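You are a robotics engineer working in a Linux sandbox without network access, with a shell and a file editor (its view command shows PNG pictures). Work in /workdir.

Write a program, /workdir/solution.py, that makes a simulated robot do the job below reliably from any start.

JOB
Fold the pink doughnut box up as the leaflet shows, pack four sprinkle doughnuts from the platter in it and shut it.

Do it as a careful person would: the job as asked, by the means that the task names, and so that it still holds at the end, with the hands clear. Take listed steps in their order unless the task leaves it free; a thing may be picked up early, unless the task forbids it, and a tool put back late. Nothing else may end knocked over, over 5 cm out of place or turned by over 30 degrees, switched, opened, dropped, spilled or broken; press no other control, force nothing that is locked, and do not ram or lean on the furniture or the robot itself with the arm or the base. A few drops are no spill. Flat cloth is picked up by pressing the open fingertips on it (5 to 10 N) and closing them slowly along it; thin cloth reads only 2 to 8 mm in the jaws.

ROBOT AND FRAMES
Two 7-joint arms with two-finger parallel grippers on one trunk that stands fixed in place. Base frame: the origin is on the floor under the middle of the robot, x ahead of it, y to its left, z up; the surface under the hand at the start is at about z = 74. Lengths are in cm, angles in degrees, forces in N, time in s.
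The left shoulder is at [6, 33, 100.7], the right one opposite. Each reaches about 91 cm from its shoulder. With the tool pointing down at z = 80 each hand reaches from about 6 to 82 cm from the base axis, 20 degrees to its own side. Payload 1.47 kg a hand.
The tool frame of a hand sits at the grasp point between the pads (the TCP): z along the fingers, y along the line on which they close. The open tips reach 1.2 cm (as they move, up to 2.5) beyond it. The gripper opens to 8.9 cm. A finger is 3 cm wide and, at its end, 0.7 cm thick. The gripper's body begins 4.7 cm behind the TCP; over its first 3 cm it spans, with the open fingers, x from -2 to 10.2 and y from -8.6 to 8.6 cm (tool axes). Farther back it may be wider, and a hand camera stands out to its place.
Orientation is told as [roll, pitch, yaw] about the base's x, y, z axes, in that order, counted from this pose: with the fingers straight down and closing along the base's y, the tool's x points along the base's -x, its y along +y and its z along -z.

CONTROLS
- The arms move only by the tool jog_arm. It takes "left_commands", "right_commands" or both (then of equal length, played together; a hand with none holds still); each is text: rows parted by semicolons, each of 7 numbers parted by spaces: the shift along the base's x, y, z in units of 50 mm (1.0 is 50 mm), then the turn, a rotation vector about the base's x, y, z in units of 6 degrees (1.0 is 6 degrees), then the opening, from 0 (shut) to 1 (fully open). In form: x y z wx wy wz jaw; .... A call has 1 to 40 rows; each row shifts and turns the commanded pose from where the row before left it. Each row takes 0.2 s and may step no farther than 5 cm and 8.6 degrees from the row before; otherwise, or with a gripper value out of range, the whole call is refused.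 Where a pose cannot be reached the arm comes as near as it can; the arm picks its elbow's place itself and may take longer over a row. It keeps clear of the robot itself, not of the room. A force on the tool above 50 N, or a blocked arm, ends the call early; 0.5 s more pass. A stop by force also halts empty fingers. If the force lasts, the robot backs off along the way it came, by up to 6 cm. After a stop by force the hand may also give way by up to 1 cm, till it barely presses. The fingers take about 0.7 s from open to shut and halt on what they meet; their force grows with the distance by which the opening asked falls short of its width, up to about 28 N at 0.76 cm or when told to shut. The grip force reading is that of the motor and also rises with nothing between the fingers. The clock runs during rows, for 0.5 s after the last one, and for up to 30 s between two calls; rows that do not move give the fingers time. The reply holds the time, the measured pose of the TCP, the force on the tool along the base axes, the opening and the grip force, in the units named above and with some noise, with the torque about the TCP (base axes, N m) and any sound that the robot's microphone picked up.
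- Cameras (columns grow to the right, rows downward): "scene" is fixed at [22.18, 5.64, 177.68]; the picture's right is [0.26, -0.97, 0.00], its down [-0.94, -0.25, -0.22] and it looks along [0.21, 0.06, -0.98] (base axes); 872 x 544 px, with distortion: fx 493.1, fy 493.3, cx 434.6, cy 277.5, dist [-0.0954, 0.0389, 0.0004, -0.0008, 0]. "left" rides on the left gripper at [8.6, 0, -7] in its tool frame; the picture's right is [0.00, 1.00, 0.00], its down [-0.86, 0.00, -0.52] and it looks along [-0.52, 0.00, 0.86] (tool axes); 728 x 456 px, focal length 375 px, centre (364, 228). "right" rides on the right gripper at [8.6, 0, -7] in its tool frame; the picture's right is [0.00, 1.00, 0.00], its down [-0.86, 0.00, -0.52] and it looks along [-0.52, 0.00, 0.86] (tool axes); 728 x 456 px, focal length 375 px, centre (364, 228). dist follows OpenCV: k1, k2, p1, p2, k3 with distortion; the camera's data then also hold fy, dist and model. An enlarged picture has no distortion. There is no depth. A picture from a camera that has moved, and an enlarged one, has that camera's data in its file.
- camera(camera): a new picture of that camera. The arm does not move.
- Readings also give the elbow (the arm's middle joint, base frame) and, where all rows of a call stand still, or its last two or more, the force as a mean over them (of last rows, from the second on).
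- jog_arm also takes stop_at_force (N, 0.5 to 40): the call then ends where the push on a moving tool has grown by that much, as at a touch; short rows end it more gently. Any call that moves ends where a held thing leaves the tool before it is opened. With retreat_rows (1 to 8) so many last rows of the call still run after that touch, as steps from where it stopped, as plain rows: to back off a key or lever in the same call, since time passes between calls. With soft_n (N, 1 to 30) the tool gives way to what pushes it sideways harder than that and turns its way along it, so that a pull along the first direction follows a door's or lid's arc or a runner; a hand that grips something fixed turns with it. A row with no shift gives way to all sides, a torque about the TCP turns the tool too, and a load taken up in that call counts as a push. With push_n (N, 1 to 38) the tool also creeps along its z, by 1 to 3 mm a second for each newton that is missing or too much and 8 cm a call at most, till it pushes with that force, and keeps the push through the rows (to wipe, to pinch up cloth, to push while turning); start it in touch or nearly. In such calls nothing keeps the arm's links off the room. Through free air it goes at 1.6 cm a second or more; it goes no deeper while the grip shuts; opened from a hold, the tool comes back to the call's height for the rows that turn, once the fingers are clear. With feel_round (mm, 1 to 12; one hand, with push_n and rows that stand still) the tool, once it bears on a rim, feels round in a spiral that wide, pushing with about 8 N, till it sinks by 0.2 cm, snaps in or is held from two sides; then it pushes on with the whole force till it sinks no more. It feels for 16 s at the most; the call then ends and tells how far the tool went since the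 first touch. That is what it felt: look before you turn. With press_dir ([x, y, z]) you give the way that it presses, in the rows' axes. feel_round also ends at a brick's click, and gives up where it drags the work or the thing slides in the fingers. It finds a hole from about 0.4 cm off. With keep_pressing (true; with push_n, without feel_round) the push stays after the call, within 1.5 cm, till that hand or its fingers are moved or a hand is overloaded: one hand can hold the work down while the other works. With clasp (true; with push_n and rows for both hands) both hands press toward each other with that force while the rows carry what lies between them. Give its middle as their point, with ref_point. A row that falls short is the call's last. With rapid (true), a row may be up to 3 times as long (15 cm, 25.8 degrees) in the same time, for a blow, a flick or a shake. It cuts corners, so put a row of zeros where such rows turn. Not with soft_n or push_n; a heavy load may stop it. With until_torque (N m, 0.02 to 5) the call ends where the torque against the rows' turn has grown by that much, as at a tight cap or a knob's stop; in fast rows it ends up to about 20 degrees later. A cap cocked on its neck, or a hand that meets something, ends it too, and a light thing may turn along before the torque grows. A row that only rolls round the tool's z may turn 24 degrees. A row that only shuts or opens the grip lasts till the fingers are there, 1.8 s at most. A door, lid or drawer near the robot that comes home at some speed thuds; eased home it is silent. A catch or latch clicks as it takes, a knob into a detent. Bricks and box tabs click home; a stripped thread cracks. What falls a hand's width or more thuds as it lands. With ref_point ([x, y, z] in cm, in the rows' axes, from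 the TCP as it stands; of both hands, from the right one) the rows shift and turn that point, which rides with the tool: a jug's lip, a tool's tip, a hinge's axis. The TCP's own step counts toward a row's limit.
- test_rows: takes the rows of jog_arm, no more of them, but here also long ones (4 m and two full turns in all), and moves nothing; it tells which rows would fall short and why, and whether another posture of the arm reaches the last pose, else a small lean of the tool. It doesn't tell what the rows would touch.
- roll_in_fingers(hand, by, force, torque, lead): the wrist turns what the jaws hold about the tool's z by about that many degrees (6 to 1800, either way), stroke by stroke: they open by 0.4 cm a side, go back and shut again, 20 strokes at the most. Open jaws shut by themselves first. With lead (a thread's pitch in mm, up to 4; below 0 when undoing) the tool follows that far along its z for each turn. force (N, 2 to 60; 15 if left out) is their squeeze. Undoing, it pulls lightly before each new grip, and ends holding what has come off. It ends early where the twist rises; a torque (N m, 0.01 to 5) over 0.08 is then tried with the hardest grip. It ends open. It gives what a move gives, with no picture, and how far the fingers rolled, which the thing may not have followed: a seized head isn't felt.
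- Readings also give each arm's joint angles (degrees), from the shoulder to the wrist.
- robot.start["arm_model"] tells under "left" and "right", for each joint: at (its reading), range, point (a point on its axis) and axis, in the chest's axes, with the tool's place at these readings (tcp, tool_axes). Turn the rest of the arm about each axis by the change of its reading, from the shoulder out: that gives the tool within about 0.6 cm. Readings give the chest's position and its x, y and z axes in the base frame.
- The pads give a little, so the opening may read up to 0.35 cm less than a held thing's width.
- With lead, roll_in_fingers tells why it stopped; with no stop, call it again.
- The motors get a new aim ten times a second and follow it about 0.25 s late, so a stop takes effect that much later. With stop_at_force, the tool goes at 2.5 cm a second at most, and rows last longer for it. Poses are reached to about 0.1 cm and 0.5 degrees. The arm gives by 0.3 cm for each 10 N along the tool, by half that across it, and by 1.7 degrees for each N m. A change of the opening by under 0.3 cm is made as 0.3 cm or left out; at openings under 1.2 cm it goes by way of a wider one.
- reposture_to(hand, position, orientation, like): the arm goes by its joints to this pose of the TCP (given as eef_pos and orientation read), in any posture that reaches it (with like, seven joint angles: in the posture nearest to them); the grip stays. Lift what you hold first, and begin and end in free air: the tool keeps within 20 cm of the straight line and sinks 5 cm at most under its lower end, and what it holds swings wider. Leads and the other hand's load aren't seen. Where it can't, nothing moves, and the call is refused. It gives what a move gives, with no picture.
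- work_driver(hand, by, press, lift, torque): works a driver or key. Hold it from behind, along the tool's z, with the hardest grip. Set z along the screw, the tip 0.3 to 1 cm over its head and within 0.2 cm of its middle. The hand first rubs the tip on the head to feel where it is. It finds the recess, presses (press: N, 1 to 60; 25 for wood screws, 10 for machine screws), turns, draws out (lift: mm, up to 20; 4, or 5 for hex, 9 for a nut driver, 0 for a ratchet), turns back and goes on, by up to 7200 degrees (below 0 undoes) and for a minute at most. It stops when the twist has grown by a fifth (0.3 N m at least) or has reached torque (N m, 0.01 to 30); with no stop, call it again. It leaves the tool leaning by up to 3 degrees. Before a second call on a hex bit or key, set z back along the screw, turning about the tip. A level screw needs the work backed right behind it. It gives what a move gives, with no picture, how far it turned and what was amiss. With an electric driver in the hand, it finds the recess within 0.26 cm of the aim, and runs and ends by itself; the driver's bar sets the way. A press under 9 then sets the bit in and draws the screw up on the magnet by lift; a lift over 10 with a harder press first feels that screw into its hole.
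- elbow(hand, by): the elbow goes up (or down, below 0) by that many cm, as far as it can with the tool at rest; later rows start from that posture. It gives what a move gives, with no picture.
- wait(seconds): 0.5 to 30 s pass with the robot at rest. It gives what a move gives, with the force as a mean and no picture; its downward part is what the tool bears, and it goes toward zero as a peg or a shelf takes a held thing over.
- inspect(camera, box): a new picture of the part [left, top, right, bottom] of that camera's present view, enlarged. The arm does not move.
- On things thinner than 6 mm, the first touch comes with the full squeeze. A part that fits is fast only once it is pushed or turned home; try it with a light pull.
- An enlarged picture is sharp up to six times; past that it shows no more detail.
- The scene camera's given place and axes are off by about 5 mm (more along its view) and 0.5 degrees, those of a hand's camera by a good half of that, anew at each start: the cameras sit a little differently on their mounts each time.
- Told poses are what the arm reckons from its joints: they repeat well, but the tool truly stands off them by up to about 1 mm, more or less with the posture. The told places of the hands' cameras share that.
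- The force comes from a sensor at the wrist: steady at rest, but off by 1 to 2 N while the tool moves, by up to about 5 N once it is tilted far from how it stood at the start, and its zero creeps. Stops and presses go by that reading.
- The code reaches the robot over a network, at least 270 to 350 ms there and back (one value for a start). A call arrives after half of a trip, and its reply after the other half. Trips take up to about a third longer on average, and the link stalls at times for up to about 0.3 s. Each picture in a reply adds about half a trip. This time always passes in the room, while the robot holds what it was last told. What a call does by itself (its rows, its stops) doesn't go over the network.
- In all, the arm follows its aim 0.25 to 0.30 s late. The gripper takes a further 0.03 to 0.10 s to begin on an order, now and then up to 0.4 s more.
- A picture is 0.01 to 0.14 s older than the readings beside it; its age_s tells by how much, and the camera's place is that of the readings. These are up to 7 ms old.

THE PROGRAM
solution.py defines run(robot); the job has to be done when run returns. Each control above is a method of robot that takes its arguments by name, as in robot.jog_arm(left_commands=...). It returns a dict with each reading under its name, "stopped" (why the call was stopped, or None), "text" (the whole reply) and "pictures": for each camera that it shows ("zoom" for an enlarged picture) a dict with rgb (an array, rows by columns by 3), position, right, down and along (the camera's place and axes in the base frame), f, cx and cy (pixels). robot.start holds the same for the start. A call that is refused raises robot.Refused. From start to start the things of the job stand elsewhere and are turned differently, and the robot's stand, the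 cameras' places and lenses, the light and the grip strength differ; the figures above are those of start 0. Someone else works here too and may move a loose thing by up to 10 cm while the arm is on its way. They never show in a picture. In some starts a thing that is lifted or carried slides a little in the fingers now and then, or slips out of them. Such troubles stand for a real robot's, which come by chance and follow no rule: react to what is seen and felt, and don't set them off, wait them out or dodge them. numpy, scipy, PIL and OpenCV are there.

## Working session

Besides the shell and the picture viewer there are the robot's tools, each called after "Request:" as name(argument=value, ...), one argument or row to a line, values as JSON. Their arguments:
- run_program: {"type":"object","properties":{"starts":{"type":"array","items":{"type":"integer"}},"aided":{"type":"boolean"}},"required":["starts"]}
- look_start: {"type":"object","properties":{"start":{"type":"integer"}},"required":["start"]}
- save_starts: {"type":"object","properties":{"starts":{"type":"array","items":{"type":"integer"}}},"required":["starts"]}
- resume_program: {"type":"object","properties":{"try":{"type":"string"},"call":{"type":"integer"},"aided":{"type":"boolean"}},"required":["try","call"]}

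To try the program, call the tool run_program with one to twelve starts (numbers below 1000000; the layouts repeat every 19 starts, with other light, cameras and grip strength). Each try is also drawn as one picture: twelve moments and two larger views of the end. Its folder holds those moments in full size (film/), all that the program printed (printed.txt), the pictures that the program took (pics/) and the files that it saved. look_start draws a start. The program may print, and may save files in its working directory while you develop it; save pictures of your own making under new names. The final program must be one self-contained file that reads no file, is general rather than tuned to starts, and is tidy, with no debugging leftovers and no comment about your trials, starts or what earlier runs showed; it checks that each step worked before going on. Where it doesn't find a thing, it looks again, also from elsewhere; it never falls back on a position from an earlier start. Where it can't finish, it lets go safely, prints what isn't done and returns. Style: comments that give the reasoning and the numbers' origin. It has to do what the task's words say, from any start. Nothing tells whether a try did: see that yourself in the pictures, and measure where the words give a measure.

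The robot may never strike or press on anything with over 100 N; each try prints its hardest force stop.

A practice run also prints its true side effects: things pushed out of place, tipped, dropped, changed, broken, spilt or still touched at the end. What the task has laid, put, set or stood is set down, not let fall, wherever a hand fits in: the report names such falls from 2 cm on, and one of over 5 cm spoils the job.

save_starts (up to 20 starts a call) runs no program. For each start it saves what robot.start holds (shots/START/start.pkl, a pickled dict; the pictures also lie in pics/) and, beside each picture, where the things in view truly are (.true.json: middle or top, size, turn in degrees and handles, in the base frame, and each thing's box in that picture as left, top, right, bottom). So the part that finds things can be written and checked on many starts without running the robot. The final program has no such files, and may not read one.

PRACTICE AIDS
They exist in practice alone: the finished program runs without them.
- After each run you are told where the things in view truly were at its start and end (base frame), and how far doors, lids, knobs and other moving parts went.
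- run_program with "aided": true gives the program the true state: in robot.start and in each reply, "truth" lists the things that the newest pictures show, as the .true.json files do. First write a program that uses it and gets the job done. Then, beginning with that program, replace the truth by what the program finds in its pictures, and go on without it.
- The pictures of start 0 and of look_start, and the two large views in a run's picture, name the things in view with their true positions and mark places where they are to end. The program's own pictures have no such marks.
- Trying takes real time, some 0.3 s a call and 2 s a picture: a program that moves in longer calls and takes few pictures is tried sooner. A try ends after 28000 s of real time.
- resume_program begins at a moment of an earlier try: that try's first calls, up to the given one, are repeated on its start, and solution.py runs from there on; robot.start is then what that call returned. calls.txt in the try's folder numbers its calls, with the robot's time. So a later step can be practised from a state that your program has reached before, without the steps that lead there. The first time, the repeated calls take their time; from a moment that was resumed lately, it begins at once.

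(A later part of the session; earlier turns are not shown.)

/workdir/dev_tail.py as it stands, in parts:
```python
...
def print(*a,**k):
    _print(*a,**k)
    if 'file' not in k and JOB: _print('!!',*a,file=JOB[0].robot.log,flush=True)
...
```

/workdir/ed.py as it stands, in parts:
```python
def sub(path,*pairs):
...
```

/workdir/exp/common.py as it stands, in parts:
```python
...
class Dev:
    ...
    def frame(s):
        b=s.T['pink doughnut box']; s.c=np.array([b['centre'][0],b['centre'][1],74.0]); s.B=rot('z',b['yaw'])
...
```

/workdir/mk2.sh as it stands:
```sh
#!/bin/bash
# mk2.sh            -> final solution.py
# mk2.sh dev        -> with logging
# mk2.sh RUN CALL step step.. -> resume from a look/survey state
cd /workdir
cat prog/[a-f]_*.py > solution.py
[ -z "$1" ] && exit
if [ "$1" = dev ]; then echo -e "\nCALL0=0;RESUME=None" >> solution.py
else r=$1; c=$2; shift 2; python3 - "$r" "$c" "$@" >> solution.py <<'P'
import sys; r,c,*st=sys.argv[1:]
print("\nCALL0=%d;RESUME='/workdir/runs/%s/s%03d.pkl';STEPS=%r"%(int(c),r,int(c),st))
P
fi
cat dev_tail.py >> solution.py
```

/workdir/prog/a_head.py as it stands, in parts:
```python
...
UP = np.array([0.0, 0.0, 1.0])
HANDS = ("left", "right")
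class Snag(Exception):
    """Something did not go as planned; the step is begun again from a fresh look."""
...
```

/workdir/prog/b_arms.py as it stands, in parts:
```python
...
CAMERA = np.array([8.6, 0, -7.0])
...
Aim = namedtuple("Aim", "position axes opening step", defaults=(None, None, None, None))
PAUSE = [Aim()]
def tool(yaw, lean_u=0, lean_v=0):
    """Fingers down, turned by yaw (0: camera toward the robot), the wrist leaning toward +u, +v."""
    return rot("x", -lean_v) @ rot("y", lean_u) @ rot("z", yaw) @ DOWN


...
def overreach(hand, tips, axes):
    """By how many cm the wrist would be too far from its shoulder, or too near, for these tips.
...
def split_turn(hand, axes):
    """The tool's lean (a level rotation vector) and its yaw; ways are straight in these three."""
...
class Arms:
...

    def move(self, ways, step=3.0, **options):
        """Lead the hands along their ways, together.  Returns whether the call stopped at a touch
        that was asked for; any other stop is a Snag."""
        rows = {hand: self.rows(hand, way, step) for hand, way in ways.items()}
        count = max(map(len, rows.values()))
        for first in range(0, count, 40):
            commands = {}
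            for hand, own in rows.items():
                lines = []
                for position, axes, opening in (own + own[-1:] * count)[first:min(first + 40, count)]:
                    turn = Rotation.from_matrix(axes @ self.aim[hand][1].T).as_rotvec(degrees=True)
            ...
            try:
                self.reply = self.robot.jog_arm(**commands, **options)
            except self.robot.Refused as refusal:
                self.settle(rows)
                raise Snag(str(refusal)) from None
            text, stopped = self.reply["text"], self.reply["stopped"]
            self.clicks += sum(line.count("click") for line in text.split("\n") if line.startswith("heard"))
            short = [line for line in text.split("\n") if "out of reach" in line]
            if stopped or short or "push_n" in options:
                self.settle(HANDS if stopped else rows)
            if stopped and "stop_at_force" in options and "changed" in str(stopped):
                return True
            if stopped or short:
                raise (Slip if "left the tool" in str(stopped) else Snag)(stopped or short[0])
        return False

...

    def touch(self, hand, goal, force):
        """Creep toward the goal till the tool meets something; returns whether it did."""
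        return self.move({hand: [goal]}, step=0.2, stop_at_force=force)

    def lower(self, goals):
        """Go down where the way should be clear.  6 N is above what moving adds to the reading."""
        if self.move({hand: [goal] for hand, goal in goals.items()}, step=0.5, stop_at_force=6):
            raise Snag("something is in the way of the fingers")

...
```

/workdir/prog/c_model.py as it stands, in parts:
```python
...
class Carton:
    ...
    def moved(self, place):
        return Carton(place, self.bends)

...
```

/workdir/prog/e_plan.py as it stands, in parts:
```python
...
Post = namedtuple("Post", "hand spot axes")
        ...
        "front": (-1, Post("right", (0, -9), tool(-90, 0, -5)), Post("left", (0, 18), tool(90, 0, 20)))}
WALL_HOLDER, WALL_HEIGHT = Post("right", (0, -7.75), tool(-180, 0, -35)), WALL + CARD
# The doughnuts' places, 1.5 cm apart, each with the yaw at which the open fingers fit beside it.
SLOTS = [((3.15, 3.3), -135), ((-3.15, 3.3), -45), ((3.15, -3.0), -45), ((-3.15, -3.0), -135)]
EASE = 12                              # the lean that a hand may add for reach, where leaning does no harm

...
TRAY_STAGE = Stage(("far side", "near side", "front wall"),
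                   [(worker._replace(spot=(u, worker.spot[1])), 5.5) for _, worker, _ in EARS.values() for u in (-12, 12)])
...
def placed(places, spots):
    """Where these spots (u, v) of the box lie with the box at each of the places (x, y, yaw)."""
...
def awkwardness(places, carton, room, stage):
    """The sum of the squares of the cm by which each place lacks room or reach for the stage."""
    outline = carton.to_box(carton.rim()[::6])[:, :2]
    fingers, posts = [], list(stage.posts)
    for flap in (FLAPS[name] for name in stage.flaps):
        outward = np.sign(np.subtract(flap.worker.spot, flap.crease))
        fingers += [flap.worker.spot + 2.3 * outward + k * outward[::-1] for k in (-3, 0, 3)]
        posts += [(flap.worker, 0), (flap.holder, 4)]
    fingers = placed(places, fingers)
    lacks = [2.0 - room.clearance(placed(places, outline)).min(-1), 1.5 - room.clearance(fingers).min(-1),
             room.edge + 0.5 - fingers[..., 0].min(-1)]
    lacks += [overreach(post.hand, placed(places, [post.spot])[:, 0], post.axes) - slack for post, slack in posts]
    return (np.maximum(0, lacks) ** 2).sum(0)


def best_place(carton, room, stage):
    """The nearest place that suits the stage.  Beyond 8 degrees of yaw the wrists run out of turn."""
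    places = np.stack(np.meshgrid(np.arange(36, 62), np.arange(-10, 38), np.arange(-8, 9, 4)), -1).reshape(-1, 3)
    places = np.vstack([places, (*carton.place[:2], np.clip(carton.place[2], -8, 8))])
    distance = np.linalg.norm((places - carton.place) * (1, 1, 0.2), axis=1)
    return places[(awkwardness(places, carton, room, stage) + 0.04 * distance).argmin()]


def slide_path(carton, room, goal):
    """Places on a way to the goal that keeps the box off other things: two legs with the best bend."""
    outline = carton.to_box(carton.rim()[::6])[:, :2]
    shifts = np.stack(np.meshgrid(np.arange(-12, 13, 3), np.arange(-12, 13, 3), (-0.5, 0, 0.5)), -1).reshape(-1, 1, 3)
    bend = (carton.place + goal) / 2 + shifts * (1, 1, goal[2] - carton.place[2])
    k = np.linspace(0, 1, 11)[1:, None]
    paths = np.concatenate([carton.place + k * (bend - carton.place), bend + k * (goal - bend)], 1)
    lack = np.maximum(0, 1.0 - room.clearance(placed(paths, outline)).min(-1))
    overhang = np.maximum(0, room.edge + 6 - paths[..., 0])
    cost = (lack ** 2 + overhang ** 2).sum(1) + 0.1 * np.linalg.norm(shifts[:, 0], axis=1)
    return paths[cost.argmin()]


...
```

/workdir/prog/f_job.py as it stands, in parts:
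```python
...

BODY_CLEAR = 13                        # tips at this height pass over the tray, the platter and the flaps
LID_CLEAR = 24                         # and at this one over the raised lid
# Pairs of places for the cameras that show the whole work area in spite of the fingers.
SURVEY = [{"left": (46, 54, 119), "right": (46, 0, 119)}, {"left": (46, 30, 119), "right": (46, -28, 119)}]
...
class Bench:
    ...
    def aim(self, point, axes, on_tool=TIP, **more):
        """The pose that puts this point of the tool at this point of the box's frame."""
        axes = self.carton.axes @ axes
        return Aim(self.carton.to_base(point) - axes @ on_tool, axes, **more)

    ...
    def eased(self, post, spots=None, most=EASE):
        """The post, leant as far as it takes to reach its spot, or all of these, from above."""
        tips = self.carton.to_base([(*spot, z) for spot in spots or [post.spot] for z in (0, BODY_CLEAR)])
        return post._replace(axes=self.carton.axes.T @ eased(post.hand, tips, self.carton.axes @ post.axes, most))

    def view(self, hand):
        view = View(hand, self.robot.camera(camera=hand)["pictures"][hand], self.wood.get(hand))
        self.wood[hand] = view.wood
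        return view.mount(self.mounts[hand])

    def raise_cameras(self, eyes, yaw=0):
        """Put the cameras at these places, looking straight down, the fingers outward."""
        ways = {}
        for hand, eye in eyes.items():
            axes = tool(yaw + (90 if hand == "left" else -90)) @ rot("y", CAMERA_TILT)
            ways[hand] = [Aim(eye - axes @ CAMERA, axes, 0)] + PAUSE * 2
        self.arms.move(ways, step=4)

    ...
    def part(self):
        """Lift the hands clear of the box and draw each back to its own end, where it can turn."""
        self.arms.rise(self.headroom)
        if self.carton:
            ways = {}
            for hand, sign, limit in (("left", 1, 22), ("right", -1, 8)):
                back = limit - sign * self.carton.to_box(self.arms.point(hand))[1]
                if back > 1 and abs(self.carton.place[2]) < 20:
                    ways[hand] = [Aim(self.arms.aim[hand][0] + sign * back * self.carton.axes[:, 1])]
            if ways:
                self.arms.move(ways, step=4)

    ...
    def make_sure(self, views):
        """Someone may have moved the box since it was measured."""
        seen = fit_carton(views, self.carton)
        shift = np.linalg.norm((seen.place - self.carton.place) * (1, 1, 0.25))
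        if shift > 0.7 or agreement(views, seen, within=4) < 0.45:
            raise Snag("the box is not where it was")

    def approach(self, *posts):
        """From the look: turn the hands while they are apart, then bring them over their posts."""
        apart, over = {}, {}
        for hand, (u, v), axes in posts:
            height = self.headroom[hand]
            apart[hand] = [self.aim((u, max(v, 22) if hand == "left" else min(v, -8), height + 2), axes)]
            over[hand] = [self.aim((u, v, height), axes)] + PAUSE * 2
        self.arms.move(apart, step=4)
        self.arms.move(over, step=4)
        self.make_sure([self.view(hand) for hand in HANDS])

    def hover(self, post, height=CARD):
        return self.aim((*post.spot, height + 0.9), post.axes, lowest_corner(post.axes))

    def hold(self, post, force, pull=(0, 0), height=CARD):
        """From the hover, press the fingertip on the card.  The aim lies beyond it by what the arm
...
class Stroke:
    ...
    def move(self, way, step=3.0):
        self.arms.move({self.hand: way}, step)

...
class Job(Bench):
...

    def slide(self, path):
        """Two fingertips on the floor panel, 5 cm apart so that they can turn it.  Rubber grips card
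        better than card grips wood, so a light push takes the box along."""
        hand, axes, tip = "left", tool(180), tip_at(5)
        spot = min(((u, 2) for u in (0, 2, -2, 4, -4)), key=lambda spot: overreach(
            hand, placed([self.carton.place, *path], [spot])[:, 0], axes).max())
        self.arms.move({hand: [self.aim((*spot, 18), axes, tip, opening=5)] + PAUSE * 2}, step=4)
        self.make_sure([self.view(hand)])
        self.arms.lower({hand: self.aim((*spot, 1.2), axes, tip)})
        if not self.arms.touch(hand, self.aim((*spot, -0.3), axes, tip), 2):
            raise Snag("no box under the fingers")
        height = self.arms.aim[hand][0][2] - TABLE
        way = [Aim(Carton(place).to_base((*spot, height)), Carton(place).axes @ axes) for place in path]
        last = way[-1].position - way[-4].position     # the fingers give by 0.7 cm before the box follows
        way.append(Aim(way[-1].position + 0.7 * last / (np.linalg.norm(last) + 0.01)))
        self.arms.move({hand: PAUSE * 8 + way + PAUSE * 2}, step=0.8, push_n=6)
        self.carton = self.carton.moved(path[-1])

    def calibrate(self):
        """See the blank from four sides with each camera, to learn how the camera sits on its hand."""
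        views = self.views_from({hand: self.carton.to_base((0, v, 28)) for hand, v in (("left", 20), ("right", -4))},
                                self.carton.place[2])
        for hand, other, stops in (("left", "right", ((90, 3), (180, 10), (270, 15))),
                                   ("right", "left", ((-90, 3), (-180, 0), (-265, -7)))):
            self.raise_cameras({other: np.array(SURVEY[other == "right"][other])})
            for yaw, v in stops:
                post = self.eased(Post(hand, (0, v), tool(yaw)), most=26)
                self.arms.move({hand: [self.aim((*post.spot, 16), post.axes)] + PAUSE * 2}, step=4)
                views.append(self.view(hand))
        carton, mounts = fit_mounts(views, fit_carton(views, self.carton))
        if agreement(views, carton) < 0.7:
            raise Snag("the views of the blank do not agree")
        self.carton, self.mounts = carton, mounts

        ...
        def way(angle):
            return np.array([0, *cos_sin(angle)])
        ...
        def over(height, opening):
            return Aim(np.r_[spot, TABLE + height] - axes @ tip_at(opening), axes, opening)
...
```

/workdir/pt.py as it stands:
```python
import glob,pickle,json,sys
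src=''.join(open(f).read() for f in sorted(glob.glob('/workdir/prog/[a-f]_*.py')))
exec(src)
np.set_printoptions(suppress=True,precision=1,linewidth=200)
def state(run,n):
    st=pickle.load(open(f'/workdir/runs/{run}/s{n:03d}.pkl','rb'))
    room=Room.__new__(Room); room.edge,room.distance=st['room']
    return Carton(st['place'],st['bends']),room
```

```bash
cd /workdir; cat ed.py; python3 - <<'E'
from ed import sub
sub('prog/b_arms.py',
'''    def move(self, ways, step=3.0, **options):
        """Lead the hands along their ways, together.  Returns whether the call stopped at a touch
        that was asked for; any other stop is a Snag."""''',
'''    def move(self, ways, step=3.0, exact=True, **options):
        """Lead the hands along their ways, together.  Returns whether the call stopped at a touch
        that was asked for; any other stop is a Snag, and so is falling short of an exact way."""''',
'''            if stopped or short or "push_n" in options:
''','''            if stopped or short:
''',
'''            if stopped or short:
                raise (Slip''','''            if stopped or short and exact:
                raise (Slip''',
'''    def touch(self, hand, goal, force):''',
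'''    def travel(self, ways):
        """A quick move high above the table, where a cm or two short does no harm."""
        self.move({hand: way + PAUSE * 2 for hand, way in ways.items()}, step=4, exact=False)

    def touch(self, hand, goal, force):''')
sub('prog/e_plan.py',
'''WALL_HOLDER, WALL_HEIGHT =''','''# To slide the box.  These hands do not turn with it, so their axes are in the base frame.
SLIDERS = (Post("left", (0, 24), tool(270, 0, 10)), Post("right", (0, 0), tool(-90, 0, -10)))
WALL_HOLDER, WALL_HEIGHT =''',
'''    lacks += [overreach(post.hand, placed(places, [post.spot])[:, 0], post.axes) - slack for post, slack in posts]
''','''    lacks += [overreach(post.hand, placed(places, [post.spot])[:, 0] + height * UP, post.axes) - slack
              for post, slack in posts for height in (0, BODY_CLEAR)]
''',
'''    """The nearest place that suits the stage.  Beyond 8 degrees of yaw the wrists run out of turn."""''',
'''    """A place that suits the stage, not far off and toward the middle of the arms' common reach.
    Beyond 8 degrees of yaw the wrists run out of turn."""''',
'''    return places[(awkwardness(places, carton, room, stage) + 0.04 * distance).argmin()]''',
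'''    off_middle = np.linalg.norm((places - (47, 17, 0)) * (1, 0.6, 0.5), axis=1)
    return places[(awkwardness(places, carton, room, stage) + 0.02 * distance + 0.004 * off_middle ** 2).argmin()]''',
'''k = np.linspace(0, 1, 11)[1:, None]''','''k = np.linspace(0, 1, 16)[1:, None]''',
'''EASE = 12 ''','''BODY_CLEAR = 13                        # tips at this height pass over the tray, the platter and the flaps
LID_CLEAR = 24                         # and at this one over the raised lid
EASE = 12 ''')
sub('prog/f_job.py',
'''BODY_CLEAR = 13                        # tips at this height pass over the tray, the platter and the flaps
LID_CLEAR = 24                         # and at this one over the raised lid
''','',
'''            ways[hand] = [Aim(eye - axes @ CAMERA, axes, 0)] + PAUSE * 2
        self.arms.move(ways, step=4)''','''            ways[hand] = [Aim(eye - axes @ CAMERA, axes, 0)]
        self.arms.travel(ways)''',
'''            if ways:
                self.arms.move(ways, step=4)''','''            if ways:
                self.arms.travel(ways)''',
'''            apart[hand] = [self.aim((u, max(v, 22) if hand == "left" else min(v, -8), height + 2), axes)]
            over[hand] = [self.aim((u, v, height), axes)] + PAUSE * 2
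        self.arms.move(apart, step=4)
        self.arms.move(over, step=4)''','''            apart[hand] = [self.aim((min(u, 0), max(v, 22) if hand == "left" else min(v, -8), height + 2), axes)]
            over[hand] = [self.aim((u, v, height), axes)]
        self.arms.travel(apart)
        self.arms.travel(over)''',
('''    def slide(self, path):''','''    def calibrate(self):'''),
'''    def slide(self, path):
        """One fingertip on the lid and one on the floor, far enough apart to turn the box.  Rubber
        grips card better than card grips wood, so a light push takes it along."""
        tracks = {post.hand: placed([self.carton.place, *path], [post.spot])[:, 0] for post in SLIDERS}
        posts = [Post(hand, spot, self.carton.axes.T @ eased(
            hand, np.vstack([tracks[hand], tracks[hand][0] + BODY_CLEAR * UP]), axes, 26)) for hand, spot, axes in SLIDERS]
        self.arms.travel({hand: [self.aim((*spot, BODY_CLEAR), axes)] for hand, spot, axes in posts})
        self.make_sure([self.view(hand) for hand in HANDS])
        self.arms.lower({post.hand: self.hover(post) for post in posts})
        for post in posts:
            self.hold(post, 12)
        self.carton = self.carton.moved(path[-1])
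        # One row for each place on the path, so that the hands keep their distance.
        self.arms.move({hand: [Aim(self.arms.aim[hand][0] + point - track[0]) for point in track] + PAUSE * 2
                        for hand, track in tracks.items()}, step=4.9)

    def calibrate(self):''',
'''                self.arms.move({hand: [self.aim((*post.spot, 16), post.axes)] + PAUSE * 2}, step=4)''',
'''                self.arms.travel({hand: [self.aim((*post.spot, 16), post.axes)]})''')
E
grep -n "def calibrate" -B3 -A2 prog/f_job.py
cat > /tmp/a.py <<'E'
exec(open('/workdir/pt.py').read())
for run,n in (('056_start4',9),('056_start8',9),('056_start12',9)):
    c,room=state(run,n); g=best_place(c,room,TRAY_STAGE); print(run,c.place,g,room.edge,awkwardness([c.place,g],c,room,TRAY_STAGE))
    path=slide_path(c,room,g); print(path[14])
    for hand,spot,axes in SLIDERS:
        tr=placed([c.place,*path],[spot])[:,0]; tips=np.vstack([tr,tr[0]+13*UP]); a=eased(hand,tips,axes,26); print(hand,split_turn(hand,a),overreach(hand,tips,a).max(),np.linalg.norm(np.diff(tr,axis=0),axis=1).max())
E
python3 /tmp/a.py
```

```text
def sub(path,*pairs):
    s=open(path).read()
    for old,new in zip(pairs[::2],pairs[1::2]):
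        if isinstance(old,tuple):
            i=s.index(old[0]); j=s.index(old[1],i); s=s[:i]+new+s[j:]
        else:
            assert s.count(old)==1,(s.count(old),old); s=s.replace(old,new)
    open(path,'w').write(s)
280-        self.arms.move({hand: [Aim(self.arms.aim[hand][0] + point - track[0]) for point in track] + PAUSE * 2
281-                        for hand, track in tracks.items()}, step=4.9)
282-
283:    def calibrate(self):    def calibrate(self):
284-        """See the blank from four sides with each camera, to learn how the camera sits on its hand."""
285-        views = self.views_from({hand: self.carton.to_base((0, v, 28)) for hand, v in (("left", 20), ("right", -4))},Traceback (most recent call last):
  File "/tmp/a.py", line 1, in <module>
    exec(open('/workdir/pt.py').read())
    ~~~~^^^^^^^^^^^^^^^^^^^^^^^^^^^^^^^
  File "<string>", line 3, in <module>
  File "<string>", line 1017
    def calibrate(self):    def calibrate(self):
                            ^^^
SyntaxError: invalid syntax
```

```bash
cd /workdir; sed -i 's/    def calibrate(self):    def calibrate(self):/    def calibrate(self):/' prog/f_job.py; python3 /tmp/a.py
```

```text
056_start4 [66.5 22.7 -7.9] [56. 18.  0.] 40.0 [187.4   0. ]
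[61.3 20.3 -4. ]
left [-10.  -0. 270.] 0.0 0.48668306637086983
right [ 28.2 -18.3 -88.3] 0.0 0.38366116407246503
056_start8 [ 43.3  29.7 -21.2] [45. 30. -8.] 20.5 [0. 0.]
[ 44.1  29.8 -14.6]
left [-10.  -0. 270.] 0.0 0.1383365565227227
right [ 11.7  -1.  -89.9] 0.0 0.0579965982249827
056_start12 [56.6 23.7 64.4] [48. 19.  0.] 30.5 [486.   0.]
[52.3 21.3 32.2]
left [-10.  -0. 270.] 0.0 0.6583485536551414
right [ 17.6  -6.4 -89.4] 0.0 0.32740722149168744
```

```bash
cd /workdir; ./mk2.sh dev
```

```text
(no output)
```

Request:
run_program(
  starts=[4,8,12,2],
  aided=true,
)

```text
start 4: the program ran to its end; ended at 1263 s after 491 calls; force stops 1, the hardest at 50 N; side effects: none; picture: runs/057_start4/film.png
truly, at the start (base frame, cm): pink doughnut box middle [66.8, 22.6, 74.1], turned -8.0 degrees; sprinkle doughnut middle [64.6, -19.9, 75.7], turned 90.0 degrees; pink doughnut box inside top [66.8, 22.7, 74.3], turned -8.0 degrees; sprinkle doughnut middle [63.6, -30.9, 75.7], turned 20.0 degrees; sprinkle doughnut middle [69.5, -25.9, 75.7], turned 160.0 degrees; sprinkle doughnut middle [58.6, -24.8, 75.7], turned -50.0 degrees; pink doughnut box left front ear middle [55.2, 13.3, 74.1], turned to -0.0 degrees (shut 90.0, open 0.0); pink doughnut box left side middle [56.6, 24.0, 74.1], turned to -0.0 degrees (shut 90.0, open 0.0); pink doughnut box front wall middle [65.3, 11.9, 74.1], turned to -0.0 degrees (shut 90.0, open 0.0); pink doughnut box wall top middle [64.9, 9.1, 74.1], turned to -0.0 degrees (shut 90.0, open 0.0); pink doughnut box inner wall middle [64.5, 6.2, 74.1], turned to 0.0 degrees (shut 90.0, open 0.0); pink doughnut box left back ear middle [58.1, 34.5, 74.1], turned to 0.0 degrees (shut 90.0, open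 0.0); platter middle [64.1, -25.3, 74.9], turned -50.0 degrees; pink doughnut box back wall middle [68.2, 33.2, 74.1], turned to -0.0 degrees (shut 90.0, open 0.0)
truly, at the end (base frame, cm): pink doughnut box inside top [53.0, 10.9, 74.3], turned -10.0 degrees; platter middle [64.1, -25.3, 74.9], turned -50.0 degrees
truly, parts that move: pink doughnut box left front ear turns from 90 (shut) to 0 (open) degrees: -0 at the start, -78.9 to 90.1 on the way, 89.6 at the end; pink doughnut box left side turns from 90 (shut) to 0 (open) degrees: -0 at the start, -0 to 161.6 on the way, 91.4 at the end; pink doughnut box front wall turns from 90 (shut) to 0 (open) degrees: -0 at the start, -0 to 90.5 on the way, 89.4 at the end; pink doughnut box wall top turns from 90 (shut) to 0 (open) degrees: -0 at the start, -0 to 98.5 on the way, 89.8 at the end; pink doughnut box inner wall turns from 90 (shut) to 0 (open) degrees: 0 at the start, 0 to 108.8 on the way, 89.4 at the end; pink doughnut box left back ear turns from 90 (shut) to 0 (open) degrees: 0 at the start, -78.9 to 90 on the way, 89.5 at the end; pink doughnut box back wall turns from 90 (shut) to 0 (open) degrees: -0 at the start, -0.2 to 90.5 on the way, 88.4 at the end; pink doughnut box left lid wing turns from 90 (shut) to 0 (open) degrees: 0 at the start, 0 to 167 on the way, 89.4 at the end
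the far wing: stopped in row 11 (right hand): the arm was blocked (hand on something outside); the commanded pose is now the measured one; looking again
the far wing: stopped in row 11 (right hand): the arm was blocked (hand on something outside); the commanded pose is now the measured one; looking again
the far wing: stopped in row 11 (right hand): the arm was blocked (hand on something outside); the commanded pose is now the measured one; looking again
the near wing: stopped in row 17 (right hand): the force on the tool passed its limit at 50 N (the readings are from after the stop); the commanded pose is now the measured one; looking again
The box is folded, packed and shut.
calls 491 real 2143 {'NS': 91, 'FS': 90, 'NFE': 90, 'FFE': 90, 'NBE': 90, 'FBE': 90, 'NW': 89, 'FWi': 92, 'TU': 86, 'FW': 89, 'WT': 90, 'IW': 89, 'BW': 88, 'LID': 94}

start 8: the program ran to its end; ended at 1246 s after 501 calls; force stops 1, the hardest at 50 N; side effects: none; picture: runs/057_start8/film.png
truly, at the start (base frame, cm): pink doughnut box middle [43.2, 29.8, 74.1], turned -21.0 degrees; sprinkle doughnut middle [39.3, 1.6, 75.7], turned -58.0 degrees; pink doughnut box inside top [43.3, 29.9, 74.3], turned -21.0 degrees; sprinkle doughnut middle [39.5, -6.1, 75.7], turned -128.0 degrees; sprinkle doughnut middle [47.2, -6.0, 75.7], turned 92.0 degrees; sprinkle doughnut middle [47.0, 1.9, 75.7], turned 162.0 degrees; platter middle [43.2, -2.1, 74.9], turned 92.0 degrees; leaflet middle [75.0, 28.7, 87.3], turned -102.0 degrees; pink doughnut box right back ear middle [56.6, 36.0, 74.1], turned to 0.0 degrees (shut 90.0, open 0.0); pink doughnut box right side middle [52.7, 26.1, 74.1], turned to -0.0 degrees (shut 90.0, open 0.0); pink doughnut box back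 wall middle [47.1, 39.8, 74.1], turned to -0.0 degrees (shut 90.0, open 0.0); pink doughnut box right lid wing middle [59.4, 46.3, 74.1], turned to 0.0 degrees (shut 90.0, open 0.0); pink doughnut box right front ear middle [48.8, 16.1, 74.1], turned to -0.0 degrees (shut 90.0, open 0.0); pink doughnut box lid middle [50.8, 49.3, 74.1], turned to 0.0 degrees (shut 90.0, open 0.0); pink doughnut box front wall middle [39.3, 19.8, 74.1], turned to -0.0 degrees (shut 90.0, open 0.0); pink doughnut box left back ear middle [37.6, 43.4, 74.1], turned to 0.0 degrees (shut 90.0, open 0.0)
truly, at the end (base frame, cm): pink doughnut box inside top [43.5, 18.5, 74.3], turned -2.0 degrees; pink doughnut box back wall middle [43.9, 26.6, 76.7], turned to 87.7 degrees (shut 90.0, open 0.0)
truly, parts that move: pink doughnut box right back ear turns from 90 (shut) to 0 (open) degrees: 0 at the start, -78.9 to 90 on the way, 89.5 at the end; pink doughnut box right side turns from 90 (shut) to 0 (open) degrees: -0 at the start, -0 to 161.7 on the way, 90.5 at the end; pink doughnut box back wall turns from 90 (shut) to 0 (open) degrees: -0 at the start, -0 to 90.5 on the way, 87.7 at the end; pink doughnut box right lid wing turns from 90 (shut) to 0 (open) degrees: 0 at the start, 0 to 172 on the way, 91.5 at the end; pink doughnut box right front ear turns from 90 (shut) to 0 (open) degrees: -0 at the start, -78.9 to 92.6 on the way, 89.6 at the end; pink doughnut box lid turns from 90 (shut) to 0 (open) degrees: 0 at the start, 0 to 94.7 on the way, 94.7 at the end; pink doughnut box front wall turns from 90 (shut) to 0 (open) degrees: -0 at the start, -1.2 to 90.6 on the way, 89.4 at the end; pink doughnut box left back ear turns from 90 (shut) to 0 (open) degrees: 0 at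 the start, -78.9 to 90 on the way, 89.5 at the end
the near wing: stopped in row 16 (right hand): the force on the tool passed its limit at 50 N (the readings are from after the stop); the commanded pose is now the measured one; looking again
The box is folded, packed and shut.
calls 501 real 2193 {'NS': 90, 'FS': 90, 'NFE': 90, 'FFE': 90, 'NBE': 90, 'FBE': 90, 'NW': 93, 'FWi': 92, 'TU': 85, 'FW': 89, 'WT': 90, 'IW': 89, 'BW': 88, 'LID': 95}

start 12: the program ran to its end; ended at 1317 s after 519 calls; force stops 0; side effects: none; picture: runs/057_start12/film.png
truly, at the start (base frame, cm): pink doughnut box middle [56.4, 23.8, 74.1], turned 64.0 degrees; sprinkle doughnut middle [53.1, -14.9, 75.7], turned 176.0 degrees; pink doughnut box inside top [56.3, 23.9, 74.3], turned 64.0 degrees; sprinkle doughnut middle [45.2, -14.4, 75.7], turned -114.0 degrees; sprinkle doughnut middle [44.8, -22.1, 75.7], turned 26.0 degrees; sprinkle doughnut middle [52.5, -22.7, 75.7], turned -44.0 degrees; pink doughnut box left back ear middle [42.4, 19.2, 74.1], turned to 0.0 degrees (shut 90.0, open 0.0); pink doughnut box left side middle [52.0, 14.6, 74.1], turned to -0.0 degrees (shut 90.0, open 0.0); pink doughnut box back wall middle [46.8, 28.4, 74.1], turned to -0.0 degrees (shut 90.0, open 0.0); pink doughnut box left lid wing middle [33.3, 24.7, 74.1], turned to 0.0 degrees (shut 90.0, open 0.0); pink doughnut box lid middle [37.6, 32.8, 74.1], turned to -0.0 degrees (shut 90.0, open 0.0); platter middle [48.9, -18.5, 74.9], turned 176.0 degrees; pink doughnut box left front ear middle [61.7, 10.0, 74.1], turned to -0.0 degrees (shut 90.0, open 0.0); pink doughnut box right back ear middle [51.2, 37.6, 74.1], turned to 0.0 degrees (shut 90.0, open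 0.0); pink doughnut box front wall middle [66.1, 19.2, 74.1], turned to -0.0 degrees (shut 90.0, open 0.0); pink doughnut box right side middle [60.8, 33.0, 74.1], turned to -0.0 degrees (shut 90.0, open 0.0)
truly, at the end (base frame, cm): pink doughnut box inside top [47.4, 15.8, 74.3], turned 4.0 degrees; platter middle [48.9, -18.5, 74.9], turned 176.0 degrees
truly, parts that move: pink doughnut box left back ear turns from 90 (shut) to 0 (open) degrees: 0 at the start, -78.9 to 90 on the way, 89.5 at the end; pink doughnut box left side turns from 90 (shut) to 0 (open) degrees: -0 at the start, -0 to 161.6 on the way, 91.1 at the end; pink doughnut box back wall turns from 90 (shut) to 0 (open) degrees: -0 at the start, -0.1 to 90.5 on the way, 87.7 at the end; pink doughnut box left lid wing turns from 90 (shut) to 0 (open) degrees: 0 at the start, 0 to 172 on the way, 91.9 at the end; pink doughnut box lid turns from 90 (shut) to 0 (open) degrees: -0 at the start, -0 to 94.8 on the way, 94.8 at the end; pink doughnut box left front ear turns from 90 (shut) to 0 (open) degrees: -0 at the start, -78.9 to 90.5 on the way, 89.6 at the end; pink doughnut box right back ear turns from 90 (shut) to 0 (open) degrees: 0 at the start, -78.9 to 90 on the way, 89.5 at the end; pink doughnut box front wall turns from 90 (shut) to 0 (open) degrees: -0 at the start, -1.3 to 90.5 on the way, 89.4 at the end
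The box is folded, packed and shut.
calls 519 real 2256 {'NS': 91, 'FS': 91, 'NFE': 90, 'FFE': 90, 'NBE': 90, 'FBE': 90, 'NW': 92, 'FWi': 92, 'TU': 85, 'FW': 89, 'WT': 89, 'IW': 90, 'BW': 88, 'LID': 95}

start 2: the program ran to its end; ended at 1005 s after 395 calls; force stops 1, the hardest at 50 N; side effects: none; picture: runs/057_start2/film.png
truly, at the start (base frame, cm): pink doughnut box middle [36.8, 15.8, 74.1], turned -30.0 degrees; sprinkle doughnut middle [46.7, -21.6, 75.7], turned -104.0 degrees; pink doughnut box inside top [36.9, 16.0, 74.3], turned -30.0 degrees; sprinkle doughnut middle [52.3, -26.9, 75.7], turned 116.0 degrees; sprinkle doughnut middle [41.3, -27.1, 75.7], turned -174.0 degrees; sprinkle doughnut middle [46.7, -32.6, 75.7], turned 46.0 degrees; platter middle [46.7, -27.0, 74.9], turned 46.0 degrees; pink doughnut box front wall middle [31.4, 6.6, 74.2], turned to -0.0 degrees (shut 90.0, open 0.0); pink doughnut box right side middle [45.7, 10.7, 74.1], turned to -0.0 degrees (shut 90.0, open 0.0); pink doughnut box right front ear middle [40.2, 1.4, 74.2], turned to -0.0 degrees (shut 90.0, open 0.0); pink doughnut box wall top middle [30.0, 4.1, 74.2], turned to -0.0 degrees (shut 90.0, open 0.0); pink doughnut box inner wall middle [28.5, 1.6, 74.2], turned to -0.0 degrees (shut 90.0, open 0.0); pink doughnut box left side middle [28.0, 21.0, 74.1], turned to -0.0 degrees (shut 90.0, open 0.0); pink doughnut box back wall middle [42.3, 25.1, 74.1], turned to 0.0 degrees (shut 90.0, open 0.0); pink doughnut box left front ear middle [22.6, 11.7, 74.2], turned to 0.0 degrees (shut 90.0, open 0.0); pink doughnut box right back ear middle [51.0, 19.9, 74.1], turned to 0.0 degrees (shut 90.0, open 0.0)
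truly, at the end (base frame, cm): pink doughnut box middle [41.9, 16.2, 74.1], turned -13.0 degrees; sprinkle doughnut middle [46.7, -21.6, 75.7], turned -104.0 degrees; pink doughnut box inside top [42.0, 16.4, 74.3], turned -13.0 degrees; sprinkle doughnut middle [52.3, -26.9, 75.7], turned 116.0 degrees; sprinkle doughnut middle [41.3, -27.1, 75.7], turned -174.0 degrees; sprinkle doughnut middle [46.7, -32.6, 75.7], turned 46.0 degrees; pink doughnut box lid flap middle [48.4, 43.9, 80.9], turned to 65.7 degrees (shut 90.0, open 0.0); platter middle [46.7, -27.0, 74.9], turned 46.0 degrees; pink doughnut box left lid wing middle [39.7, 37.7, 79.1], turned to 91.8 degrees (shut 90.0, open 0.0); pink doughnut box lid middle [46.6, 36.3, 77.1], turned to 0.6 degrees (shut 90.0, open 0.0); pink doughnut box right lid wing middle [53.6, 34.5, 79.1], turned to 91.6 degrees (shut 90.0, open 0.0)
truly, parts that move: pink doughnut box front wall turns from 90 (shut) to 0 (open) degrees: -0 at the start, -1.3 to 90.5 on the way, 89.4 at the end; pink doughnut box right side turns from 90 (shut) to 0 (open) degrees: -0 at the start, -0 to 161.8 on the way, 90 at the end; pink doughnut box right front ear turns from 90 (shut) to 0 (open) degrees: -0 at the start, -78.9 to 90.3 on the way, 89.6 at the end; pink doughnut box wall top turns from 90 (shut) to 0 (open) degrees: -0 at the start, -0 to 98.3 on the way, 89.8 at the end; pink doughnut box inner wall turns from 90 (shut) to 0 (open) degrees: -0 at the start, -0 to 109.2 on the way, 89.4 at the end; pink doughnut box left side turns from 90 (shut) to 0 (open) degrees: -0 at the start, -0 to 161.7 on the way, 90.4 at the end; pink doughnut box back wall turns from 90 (shut) to 0 (open) degrees: 0 at the start, -0.8 to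 13 on the way, 12.9 at the end; pink doughnut box left front ear turns from 90 (shut) to 0 (open) degrees: 0 at the start, -78.9 to 90.3 on the way, 89.6 at the end
the near wing: stopped in row 14 (right hand): the force on the tool passed its limit at 50 N (the readings are from after the stop); the commanded pose is now the measured one; looking again
the back wall: something is in the way of the fingers; looking again
the back wall: something is in the way of the fingers; looking again
the back wall: something is in the way of the fingers; looking again
the back wall: something is in the way of the fingers; looking again
Stopped, as the back wall does not stay as it should.  Not done: the back wall, packing the doughnuts, shutting the lid
calls 395 real 1608 {'NS': 90, 'FS': 90, 'NFE': 90, 'FFE': 90, 'NBE': 87, 'FBE': 87, 'NW': 92, 'FWi': 92, 'TU': 66, 'FW': 89, 'WT': 90, 'IW': 89, 'BW': 13, 'LID': 1}
```

```bash
cd /workdir
for s in 4 8 12 2; do echo S$s; grep -E '^(==|!!)' runs/057_start$s/log.txt | sed -E 's/err\[[^]]*\]//; s/stopped in row/ST/; s/\(the read.*//; s/; the comm.*//' | cut -c1-150 | awk '{printf "%s\n",$0}' | sed -E 's/  +/ /g; s/^== //' | head -60 > /tmp/l$s; done; cat /tmp/l2; echo; cat /tmp/l4
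```

```text
S4
S8
S12
S2
9 survey [ 37. 15.9 -30.2] edge21.0 dn3
24 survey [ 41. 17.1 -17.2] edge21.0 dn3
39 survey [ 42.1 17.2 -11.6] edge21.0 dn3
54 survey [ 42.3 17.1 -10.1] edge20.5 dn3
69 survey [42.5 17.2 -9.5] edge20.5 dn3
90 look [42.4 17.3 -9.4] ag0.79
109 look [42.2 17.1 -9.2] FS 83/83 FBE -36/-37 FFE -37/-37 ag0.85
123 look [42.1 16.9 -9.3] FS 90/90 FBE -41/-41 FFE -41/-41 ag0.86
142 look [42.1 17. -9.3] NS 84/85 NBE -37/-38 NFE -38/-38 ag0.94
156 look [42. 17.1 -9.5] NS 90/91 NBE -41/-42 NFE -42/-42 ag0.92
173 look [41.8 16.9 -9. ] FS 82/82 FBE 86/87 FFE -41/-41 NS 81/82 NBE 87/87 NFE -41/-41 ag0.93
190 look [41.8 16.9 -9.1] FS 75/75 FBE 86/87 FFE 87/87 NS 72/73 NBE 87/87 NFE 88/87 ag0.81
207 look [41.6 17. -9.2] FS 91/91 FBE 86/87 FFE 87/87 NS 91/92 NBE 88/87 NFE 88/87 ag0.92
247 look [41.5 17. -8.9] FW 89/89 ag0.84
254 survey [41.5 17. -8.9] edge20.5 dn3
258 look [41.5 17. -8.9] ag0.83
277 look [41.4 16.9 -8.8] FWi 92/92 ag0.85
!! the near wing: ST 14 (right hand): the force on the tool passed its limit at 50 N 
295 look [ 42.4 16.7 -13.3] NW 76/76 ag0.84
309 look [ 42.1 16.6 -12.8] NW 92/92 ag0.84
328 look [ 42. 16.4 -13. ] TU 66/66 ag0.85
344 look [ 42. 16.3 -13. ] BW 13/-1 LID 1/1 TU 65/66 ag0.81
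!! the back wall: something is in the way of the fingers; looking again
356 look [ 41.9 16.3 -13. ] BW 13/13 LID 0/1 TU 66/66 ag0.82
!! the back wall: something is in the way of the fingers; looking again
368 look [ 41.9 16.3 -13. ] BW 13/13 LID 0/1 TU 66/66 ag0.82
!! the back wall: something is in the way of the fingers; looking again
380 look [ 41.9 16.3 -13. ] BW 13/13 LID 0/1 TU 66/66 ag0.81
!! the back wall: something is in the way of the fingers; looking again
392 look [ 42. 16.3 -13. ] BW 13/13 LID 0/1 TU 66/66 ag0.81
!! Stopped, as the back wall does not stay as it should. Not done: the back wall, packing the doughnuts, shutting the lid
!! calls 395 real 1608 {'NS': 90, 'FS': 90, 'NFE': 90, 'FFE': 90, 'NBE': 87, 'FBE': 87, 'NW': 92, 'FWi': 92, 'TU': 66, 'FW': 89, 'WT': 90, 'IW': 89, '

9 survey [66.5 22.7 -7.9] edge40.0 dn4
24 survey [57.2 18.4 -1.8] edge40.0 dn4
44 look [57.5 18.3 -1.7] ag0.91
63 look [57.2 18.2 -1.7] FS 82/82 FBE -36/-36 FFE -36/-36 ag0.91
77 look [57.1 18.1 -1.6] FS 89/89 FBE -40/-40 FFE -40/-40 ag0.94
96 look [57.1 18.1 -1.5] NS 84/84 NBE -37/-38 NFE -38/-38 ag0.97
110 look [57. 18.2 -1.7] NS 90/90 NBE -40/-41 NFE -41/-41 ag0.96
127 look [56.8 18. -1. ] FS 82/83 FBE 88/87 FFE -39/-40 NS 83/83 NBE 88/88 NFE -40/-41 ag0.95
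144 look [56.8 18. -0.9] FS 73/74 FBE 87/87 FFE 86/87 NS 79/80 NBE 88/88 NFE 86/87 ag0.87
158 look [56.8 17.9 -0.9] FS 73/74 FBE 87/87 FFE 86/87 NS 79/80 NBE 88/88 NFE 89/90 ag0.89
175 look [57. 17.8 -0.1] FS 90/90 FBE 87/87 FFE 86/87 NS 91/92 NBE 88/88 NFE 90/90 ag0.93
215 look [57.1 17.9 -0. ] FW 88/89 ag0.95
222 survey [57. 17.9 0. ] edge40.5 dn4
237 survey [53.2 12. -5. ] edge40.5 dn4
252 survey [52.6 11.4 -6.3] edge40.5 dn4
256 look [52.7 11.4 -6.5] ag0.95
!! the far wing: ST 11 (right hand): the arm was blocked (hand on something outside)
268 look [52.7 11.4 -6.5] FWi -1/0 ag0.97
!! the far wing: ST 11 (right hand): the arm was blocked (hand on something outside)
280 look [52.7 11.4 -6.5] FWi -1/0 ag0.98
!! the far wing: ST 11 (right hand): the arm was blocked (hand on something outside)
292 look [52.7 11.4 -6.5] FWi -1/0 ag0.97
311 look [52.7 11.2 -6.6] FWi 91/92 ag0.96
330 look [52.7 11.2 -6.3] NW 74/74 ag0.97
!! the near wing: ST 17 (right hand): the force on the tool passed its limit at 50 N 
343 look [53.2 10.9 -9.4] NW 90/90 ag0.96
362 look [53.1 10.8 -9.4] TU 68/67 ag0.96
378 look [53.1 10.8 -9.6] BW 14/-0 LID -2/-1 TU 68/67 ag0.93
392 look [53. 10.7 -9.6] BW 36/13 LID -2/12 TU 69/67 ag0.93
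396 look [53. 10.7 -9.6] ag0.94
414 look [53. 10.7 -9.6] ag0.95
432 look [53. 10.7 -9.6] ag0.96
450 look [53. 10.7 -9.6] ag0.96
468 look [53. 10.7 -9.6] ag0.96
488 look [53. 10.8 -9.7] BW 88/88 LID 93/94 ag0.96
!! The box is folded, packed and shut.
!! calls 491 real 2143 {'NS': 91, 'FS': 90, 'NFE': 90, 'FFE': 90, 'NBE': 90, 'FBE': 90, 'NW': 89, 'FWi': 92, 'TU': 86, 'FW': 89, 'WT': 90, 'IW': 89, '
```

View /workdir/runs/057_start8/film.png

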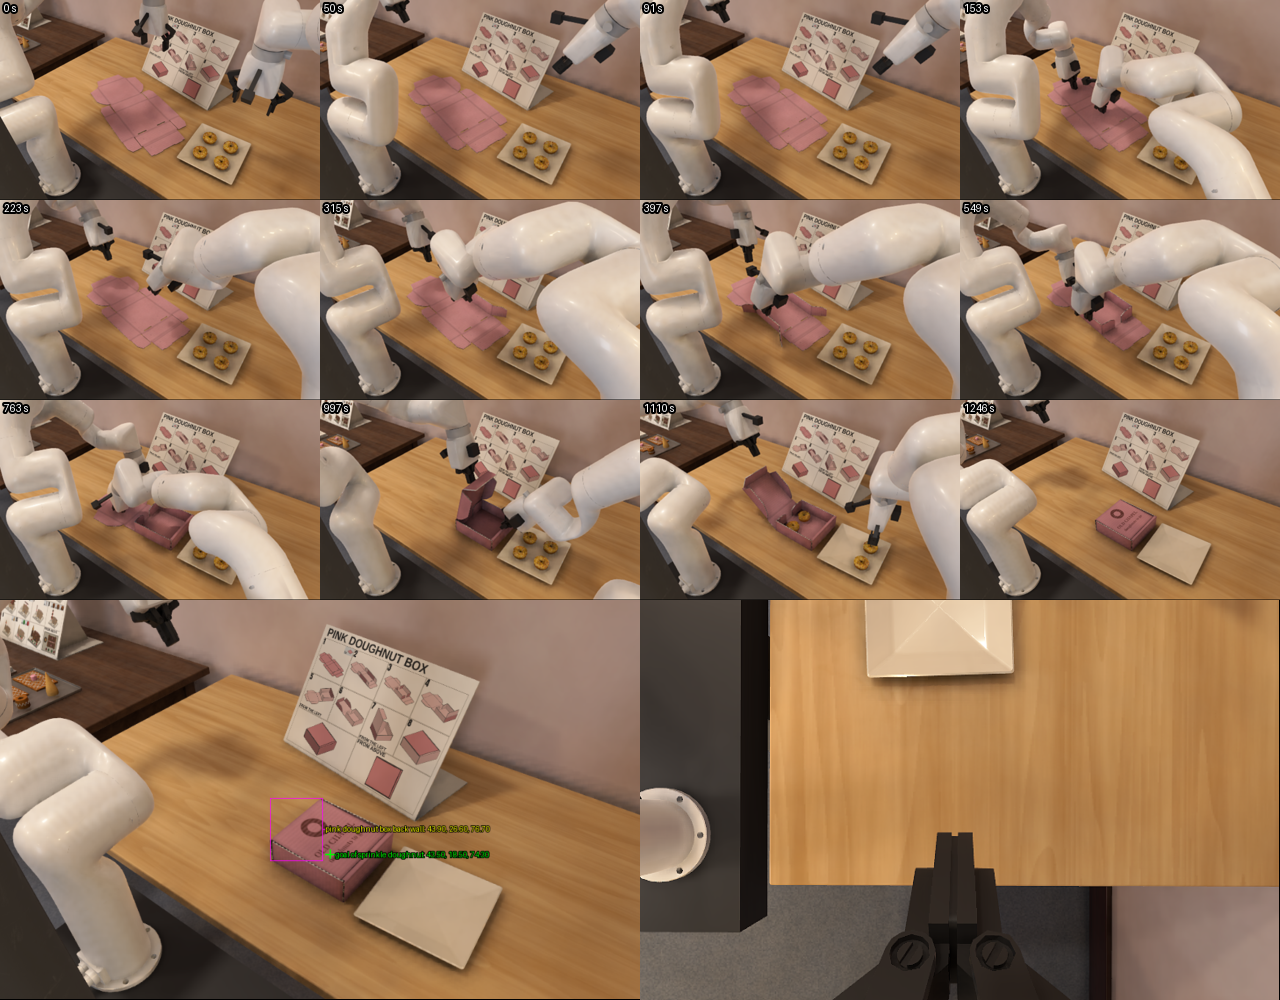

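```bash
cd /workdir; ./lg 057_start2 10 17 25 32 278 292 345 353; ./lg 057_start4 257 265 312 327 331 340
```

```text
10 travel l[ 0.1 24.1 13 ] F[ 0 0 0] r[ 0.1 -0.1 13 ] F[0 0 0]  
13 lower l[ 0.7 22.8 1.5] F[0 0 0] r[-0.6 1.2 1.6] F[0 0 0]  
14 hold l[ 0.7 22.8 0.5] F[ 1 0 11]  
15 hold (lF[ 1 0 11]) r[-0.6 1.1 0.6] F[0 1 9]  
16 slide l[-0.3 22.6 0.5] F[-6 -1 15] r[-0.4 1.3 0.6] F[-5 -2 12] box(40.8, 17.0, -17.0, 0) 
17 rise l[-0.3 22.6 13 ] F[0 0 0] r[-0.3 1.3 13 ] F[ 0 0 -1]  

25 travel l[ 0.1 24.1 12.9] F[0 0 0] r[ 0.1 0.1 13.1] F[0 0 0]  
28 lower l[ 0.5 22.8 1.4] F[0 0 0] r[-0.4 1.6 1.5] F[0 0 0]  
29 hold l[ 0.4 22.8 0.5] F[-1 -1 11]  
30 hold (lF[0 0 11]) r[-0.4 1.5 0.6] F[1 2 8]  
31 slide l[ 0.3 22.7 0.5] F[ 5 0 8] r[-0.3 1.7 0.6] F[-6 0 11] box(41.8, 17.1, -12.0, 0) 
32 rise l[ 0.2 22.7 13 ] F[0 0 0] r[0  2 13.1] F[0 0 -1]  

278 travel l[ 0.1 21.9 14.9] F[0 0 0] r[-12.2 -7.9 15 ] F[0 0 -1]  
279 travel l[ 2.5 20.8 12.9] F[0 0 0] r[-12.3 21.1 13 ] F[0 0 -1]  
282 lower l[ 1.2 20.3 1.4] F[0 0 0] r[-13  22.2  0.9] F[-1 0 0]  
283 touch r[-13  22.2  0.5] F[0 0 0]  ST 4 : touch
284 hold l[ 1.1 20.4 0.4] F[ 3 0 24]  
285 press_edge (lF[ 3 1 23]) r[-11.97 22.19  0.48] F[-10  1  2]  
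286 lift_by (lF[ 4 0 22]) r[-11.72 22.21  1.39] F[-14 0 -2] NW12 
287 back_down (lF[ 4 0 23]) r[-12.9 22.3  0.6] F[0 0 -1] NW0 
288 press_edge (lF[ 5 0 22]) r[-11.78 22.22  0.5 ] F[-17 -1  2]  
289 lift_by (lF[ 7 0 21]) r[-11.22 22.2  2.09] F[-15  1  0] NW23 
290 carry (lF[-3 0 8]) r[-4.4 22.4 2.8] F[ 2 0 -6] NW143 box(41.7, 16.8, -9.0, 0) ST 14 : passed its limit at 50 N 
291 rise l[ 1.3 20.4 12.7] F[0 0 0] r[-4.8 22.6 13.5] F[0 0 -1] NW76 box(42.4, 16.6, -14.0, 0) 
292 travel l[ 1.3 22.1 12.7] F[0 0 0] r[-4.8 -8 13.4] F[0 0 -1]  

345 travel l[ 0 34.8 26.1] F[0 0 0] r[-0.1 -7.9 15 ] F[0 0 0]  
346 travel l[ 0 34.8 24.1] F[0 0 0] r[-0.1 -7.7 12.9] F[-1 0 -1]  
349 lower r[0 -7.1 6.6] F[-1 0 -1]  
350 hold r[0 -7.1 5.6] F[1 2 9] IW89 BW13 
351 lower l[ 0 34.8 4.5] F[0 0 0] (rF[ 1 2 10])  
352 lower l[ 0 34.8 0.8] F[0 0 1] FW90 ST 8 : touch
353 rise l[ 0 34.7 24 ] F[0 0 0] r[0 -7.2 12.9] F[0 0 -1] FW89 

257 travel l[-0.1 22 15 ] F[0 0 0] r[-2.6 -7.8 14.9] F[ 1 0 0]  
258 travel l[12.2 20.9 13 ] F[0 1 0] r[-2.6 21.2 12.9] F[ 1 0 -1]  
261 lower l[12.9 19.7 0.8] F[0 0 0] r[-2.8 21.9 1.4] F[ 1 0 0]  
262 touch l[12.9 19.7 0.4] F[0 0 1]  ST 4 : touch
263 hold r[-2.8 21.7 0.5] F[ 0 -1 2]  ST 11 : the arm was blocked (hand on something outside); the commanded pose is now the
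264 rise l[12.9 19.8 13 ] F[0 1 0] r[-2.8 21.7 12.8] F[ 1 0 0]  
265 travel l[12.9 21.9 13 ] F[1 1 0] r[-2.9 -8 12.8] F[ 1 0 0]  

312 travel l[ 0.2 22.1 15 ] F[0 1 0] r[-12.2 -8  15 ] F[ 1 0 0]  
313 travel l[ 2.6 21.1 12.9] F[0 1 0] r[-12.3 21  13.1] F[ 1 0 0]  
316 lower l[ 1.3 20.4 1.4] F[0 1 0] r[-12.9 22.2  1.1] F[1 0 0]  
317 touch r[-12.8 22.2  0.5] F[ 1 0 0]  ST 5 : touch
318 hold l[ 1.2 20.4 0.4] F[ 3 1 25] box(52.6, 11.1, -7.0, 0) 
319 press_edge (lF[ 4 1 24]) r[-12.09 22.12  0.53] F[-7 2 2]  
320 lift_by (lF[ 4 1 24]) r[-11.88 22.11  1.54] F[-11  2 -2] NW14 
321 back_down (lF[ 3 1 25]) r[-13  22.2  0.8] F[ 1 0 0] NW0 
322 press_edge (lF[ 5 1 24]) r[-11.94 22.1  0.51] F[-14  1  2]  
323 lift_by (lF[ 6 0 23]) r[-11.4  22.06  2.17] F[-12  1  0] NW24 
324 carry (lF[ 8 3 21]) r[-4.5 22.8 3.5] F[-9 -7 25] NW137 
325 leave (lF[ 6 0 24]) r[-12.3 22.2  4.2] F[1 0 0] NW74 
326 rise l[ 1.2 20.4 13 ] F[0 1 0] r[-12.5 22.1 13 ] F[ 1 0 0] box(52.7, 11.1, -6.0, 0) 
327 travel l[ 1.2 22 13 ] F[0 1 0] r[-12.4 -8  13 ] F[ 0 0 0]  

331 travel l[0 22.1 15 ] F[0 1 0] r[-12.4 -8  15 ] F[ 1 0 0]  
332 travel l[ 2.5 21 12.9] F[0 1 0] r[-12.4 20.9 13 ] F[ 1 0 0]  
335 lower l[ 1.1 20.4 1.4] F[0 1 0] r[-13.1 22.2  1 ] F[ 0 0 0]  
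336 touch r[-13.1 22.1  0.5] F[0 0 0]  ST 5 : touch
337 hold l[ 1.1 20.4 0.4] F[ 4 -1 24]  
338 carry r[-4.3 22.3 1.5] F[0 -1 3] NW167 box(52.7, 11.1, -7.0, 0) ST 17 : passed its limit at 50 N 
339 rise l[ 1 20.4 12.9] F[1 1 0] r[-4.4 22.3 12.8] F[ 1 0 0] NW90 box(53.2, 10.9, -10.0, 0) 
340 travel l[ 1.1 22 12.9] F[1 1 0] r[-4.4 -8 12.7] F[ 1 0 0]  
```

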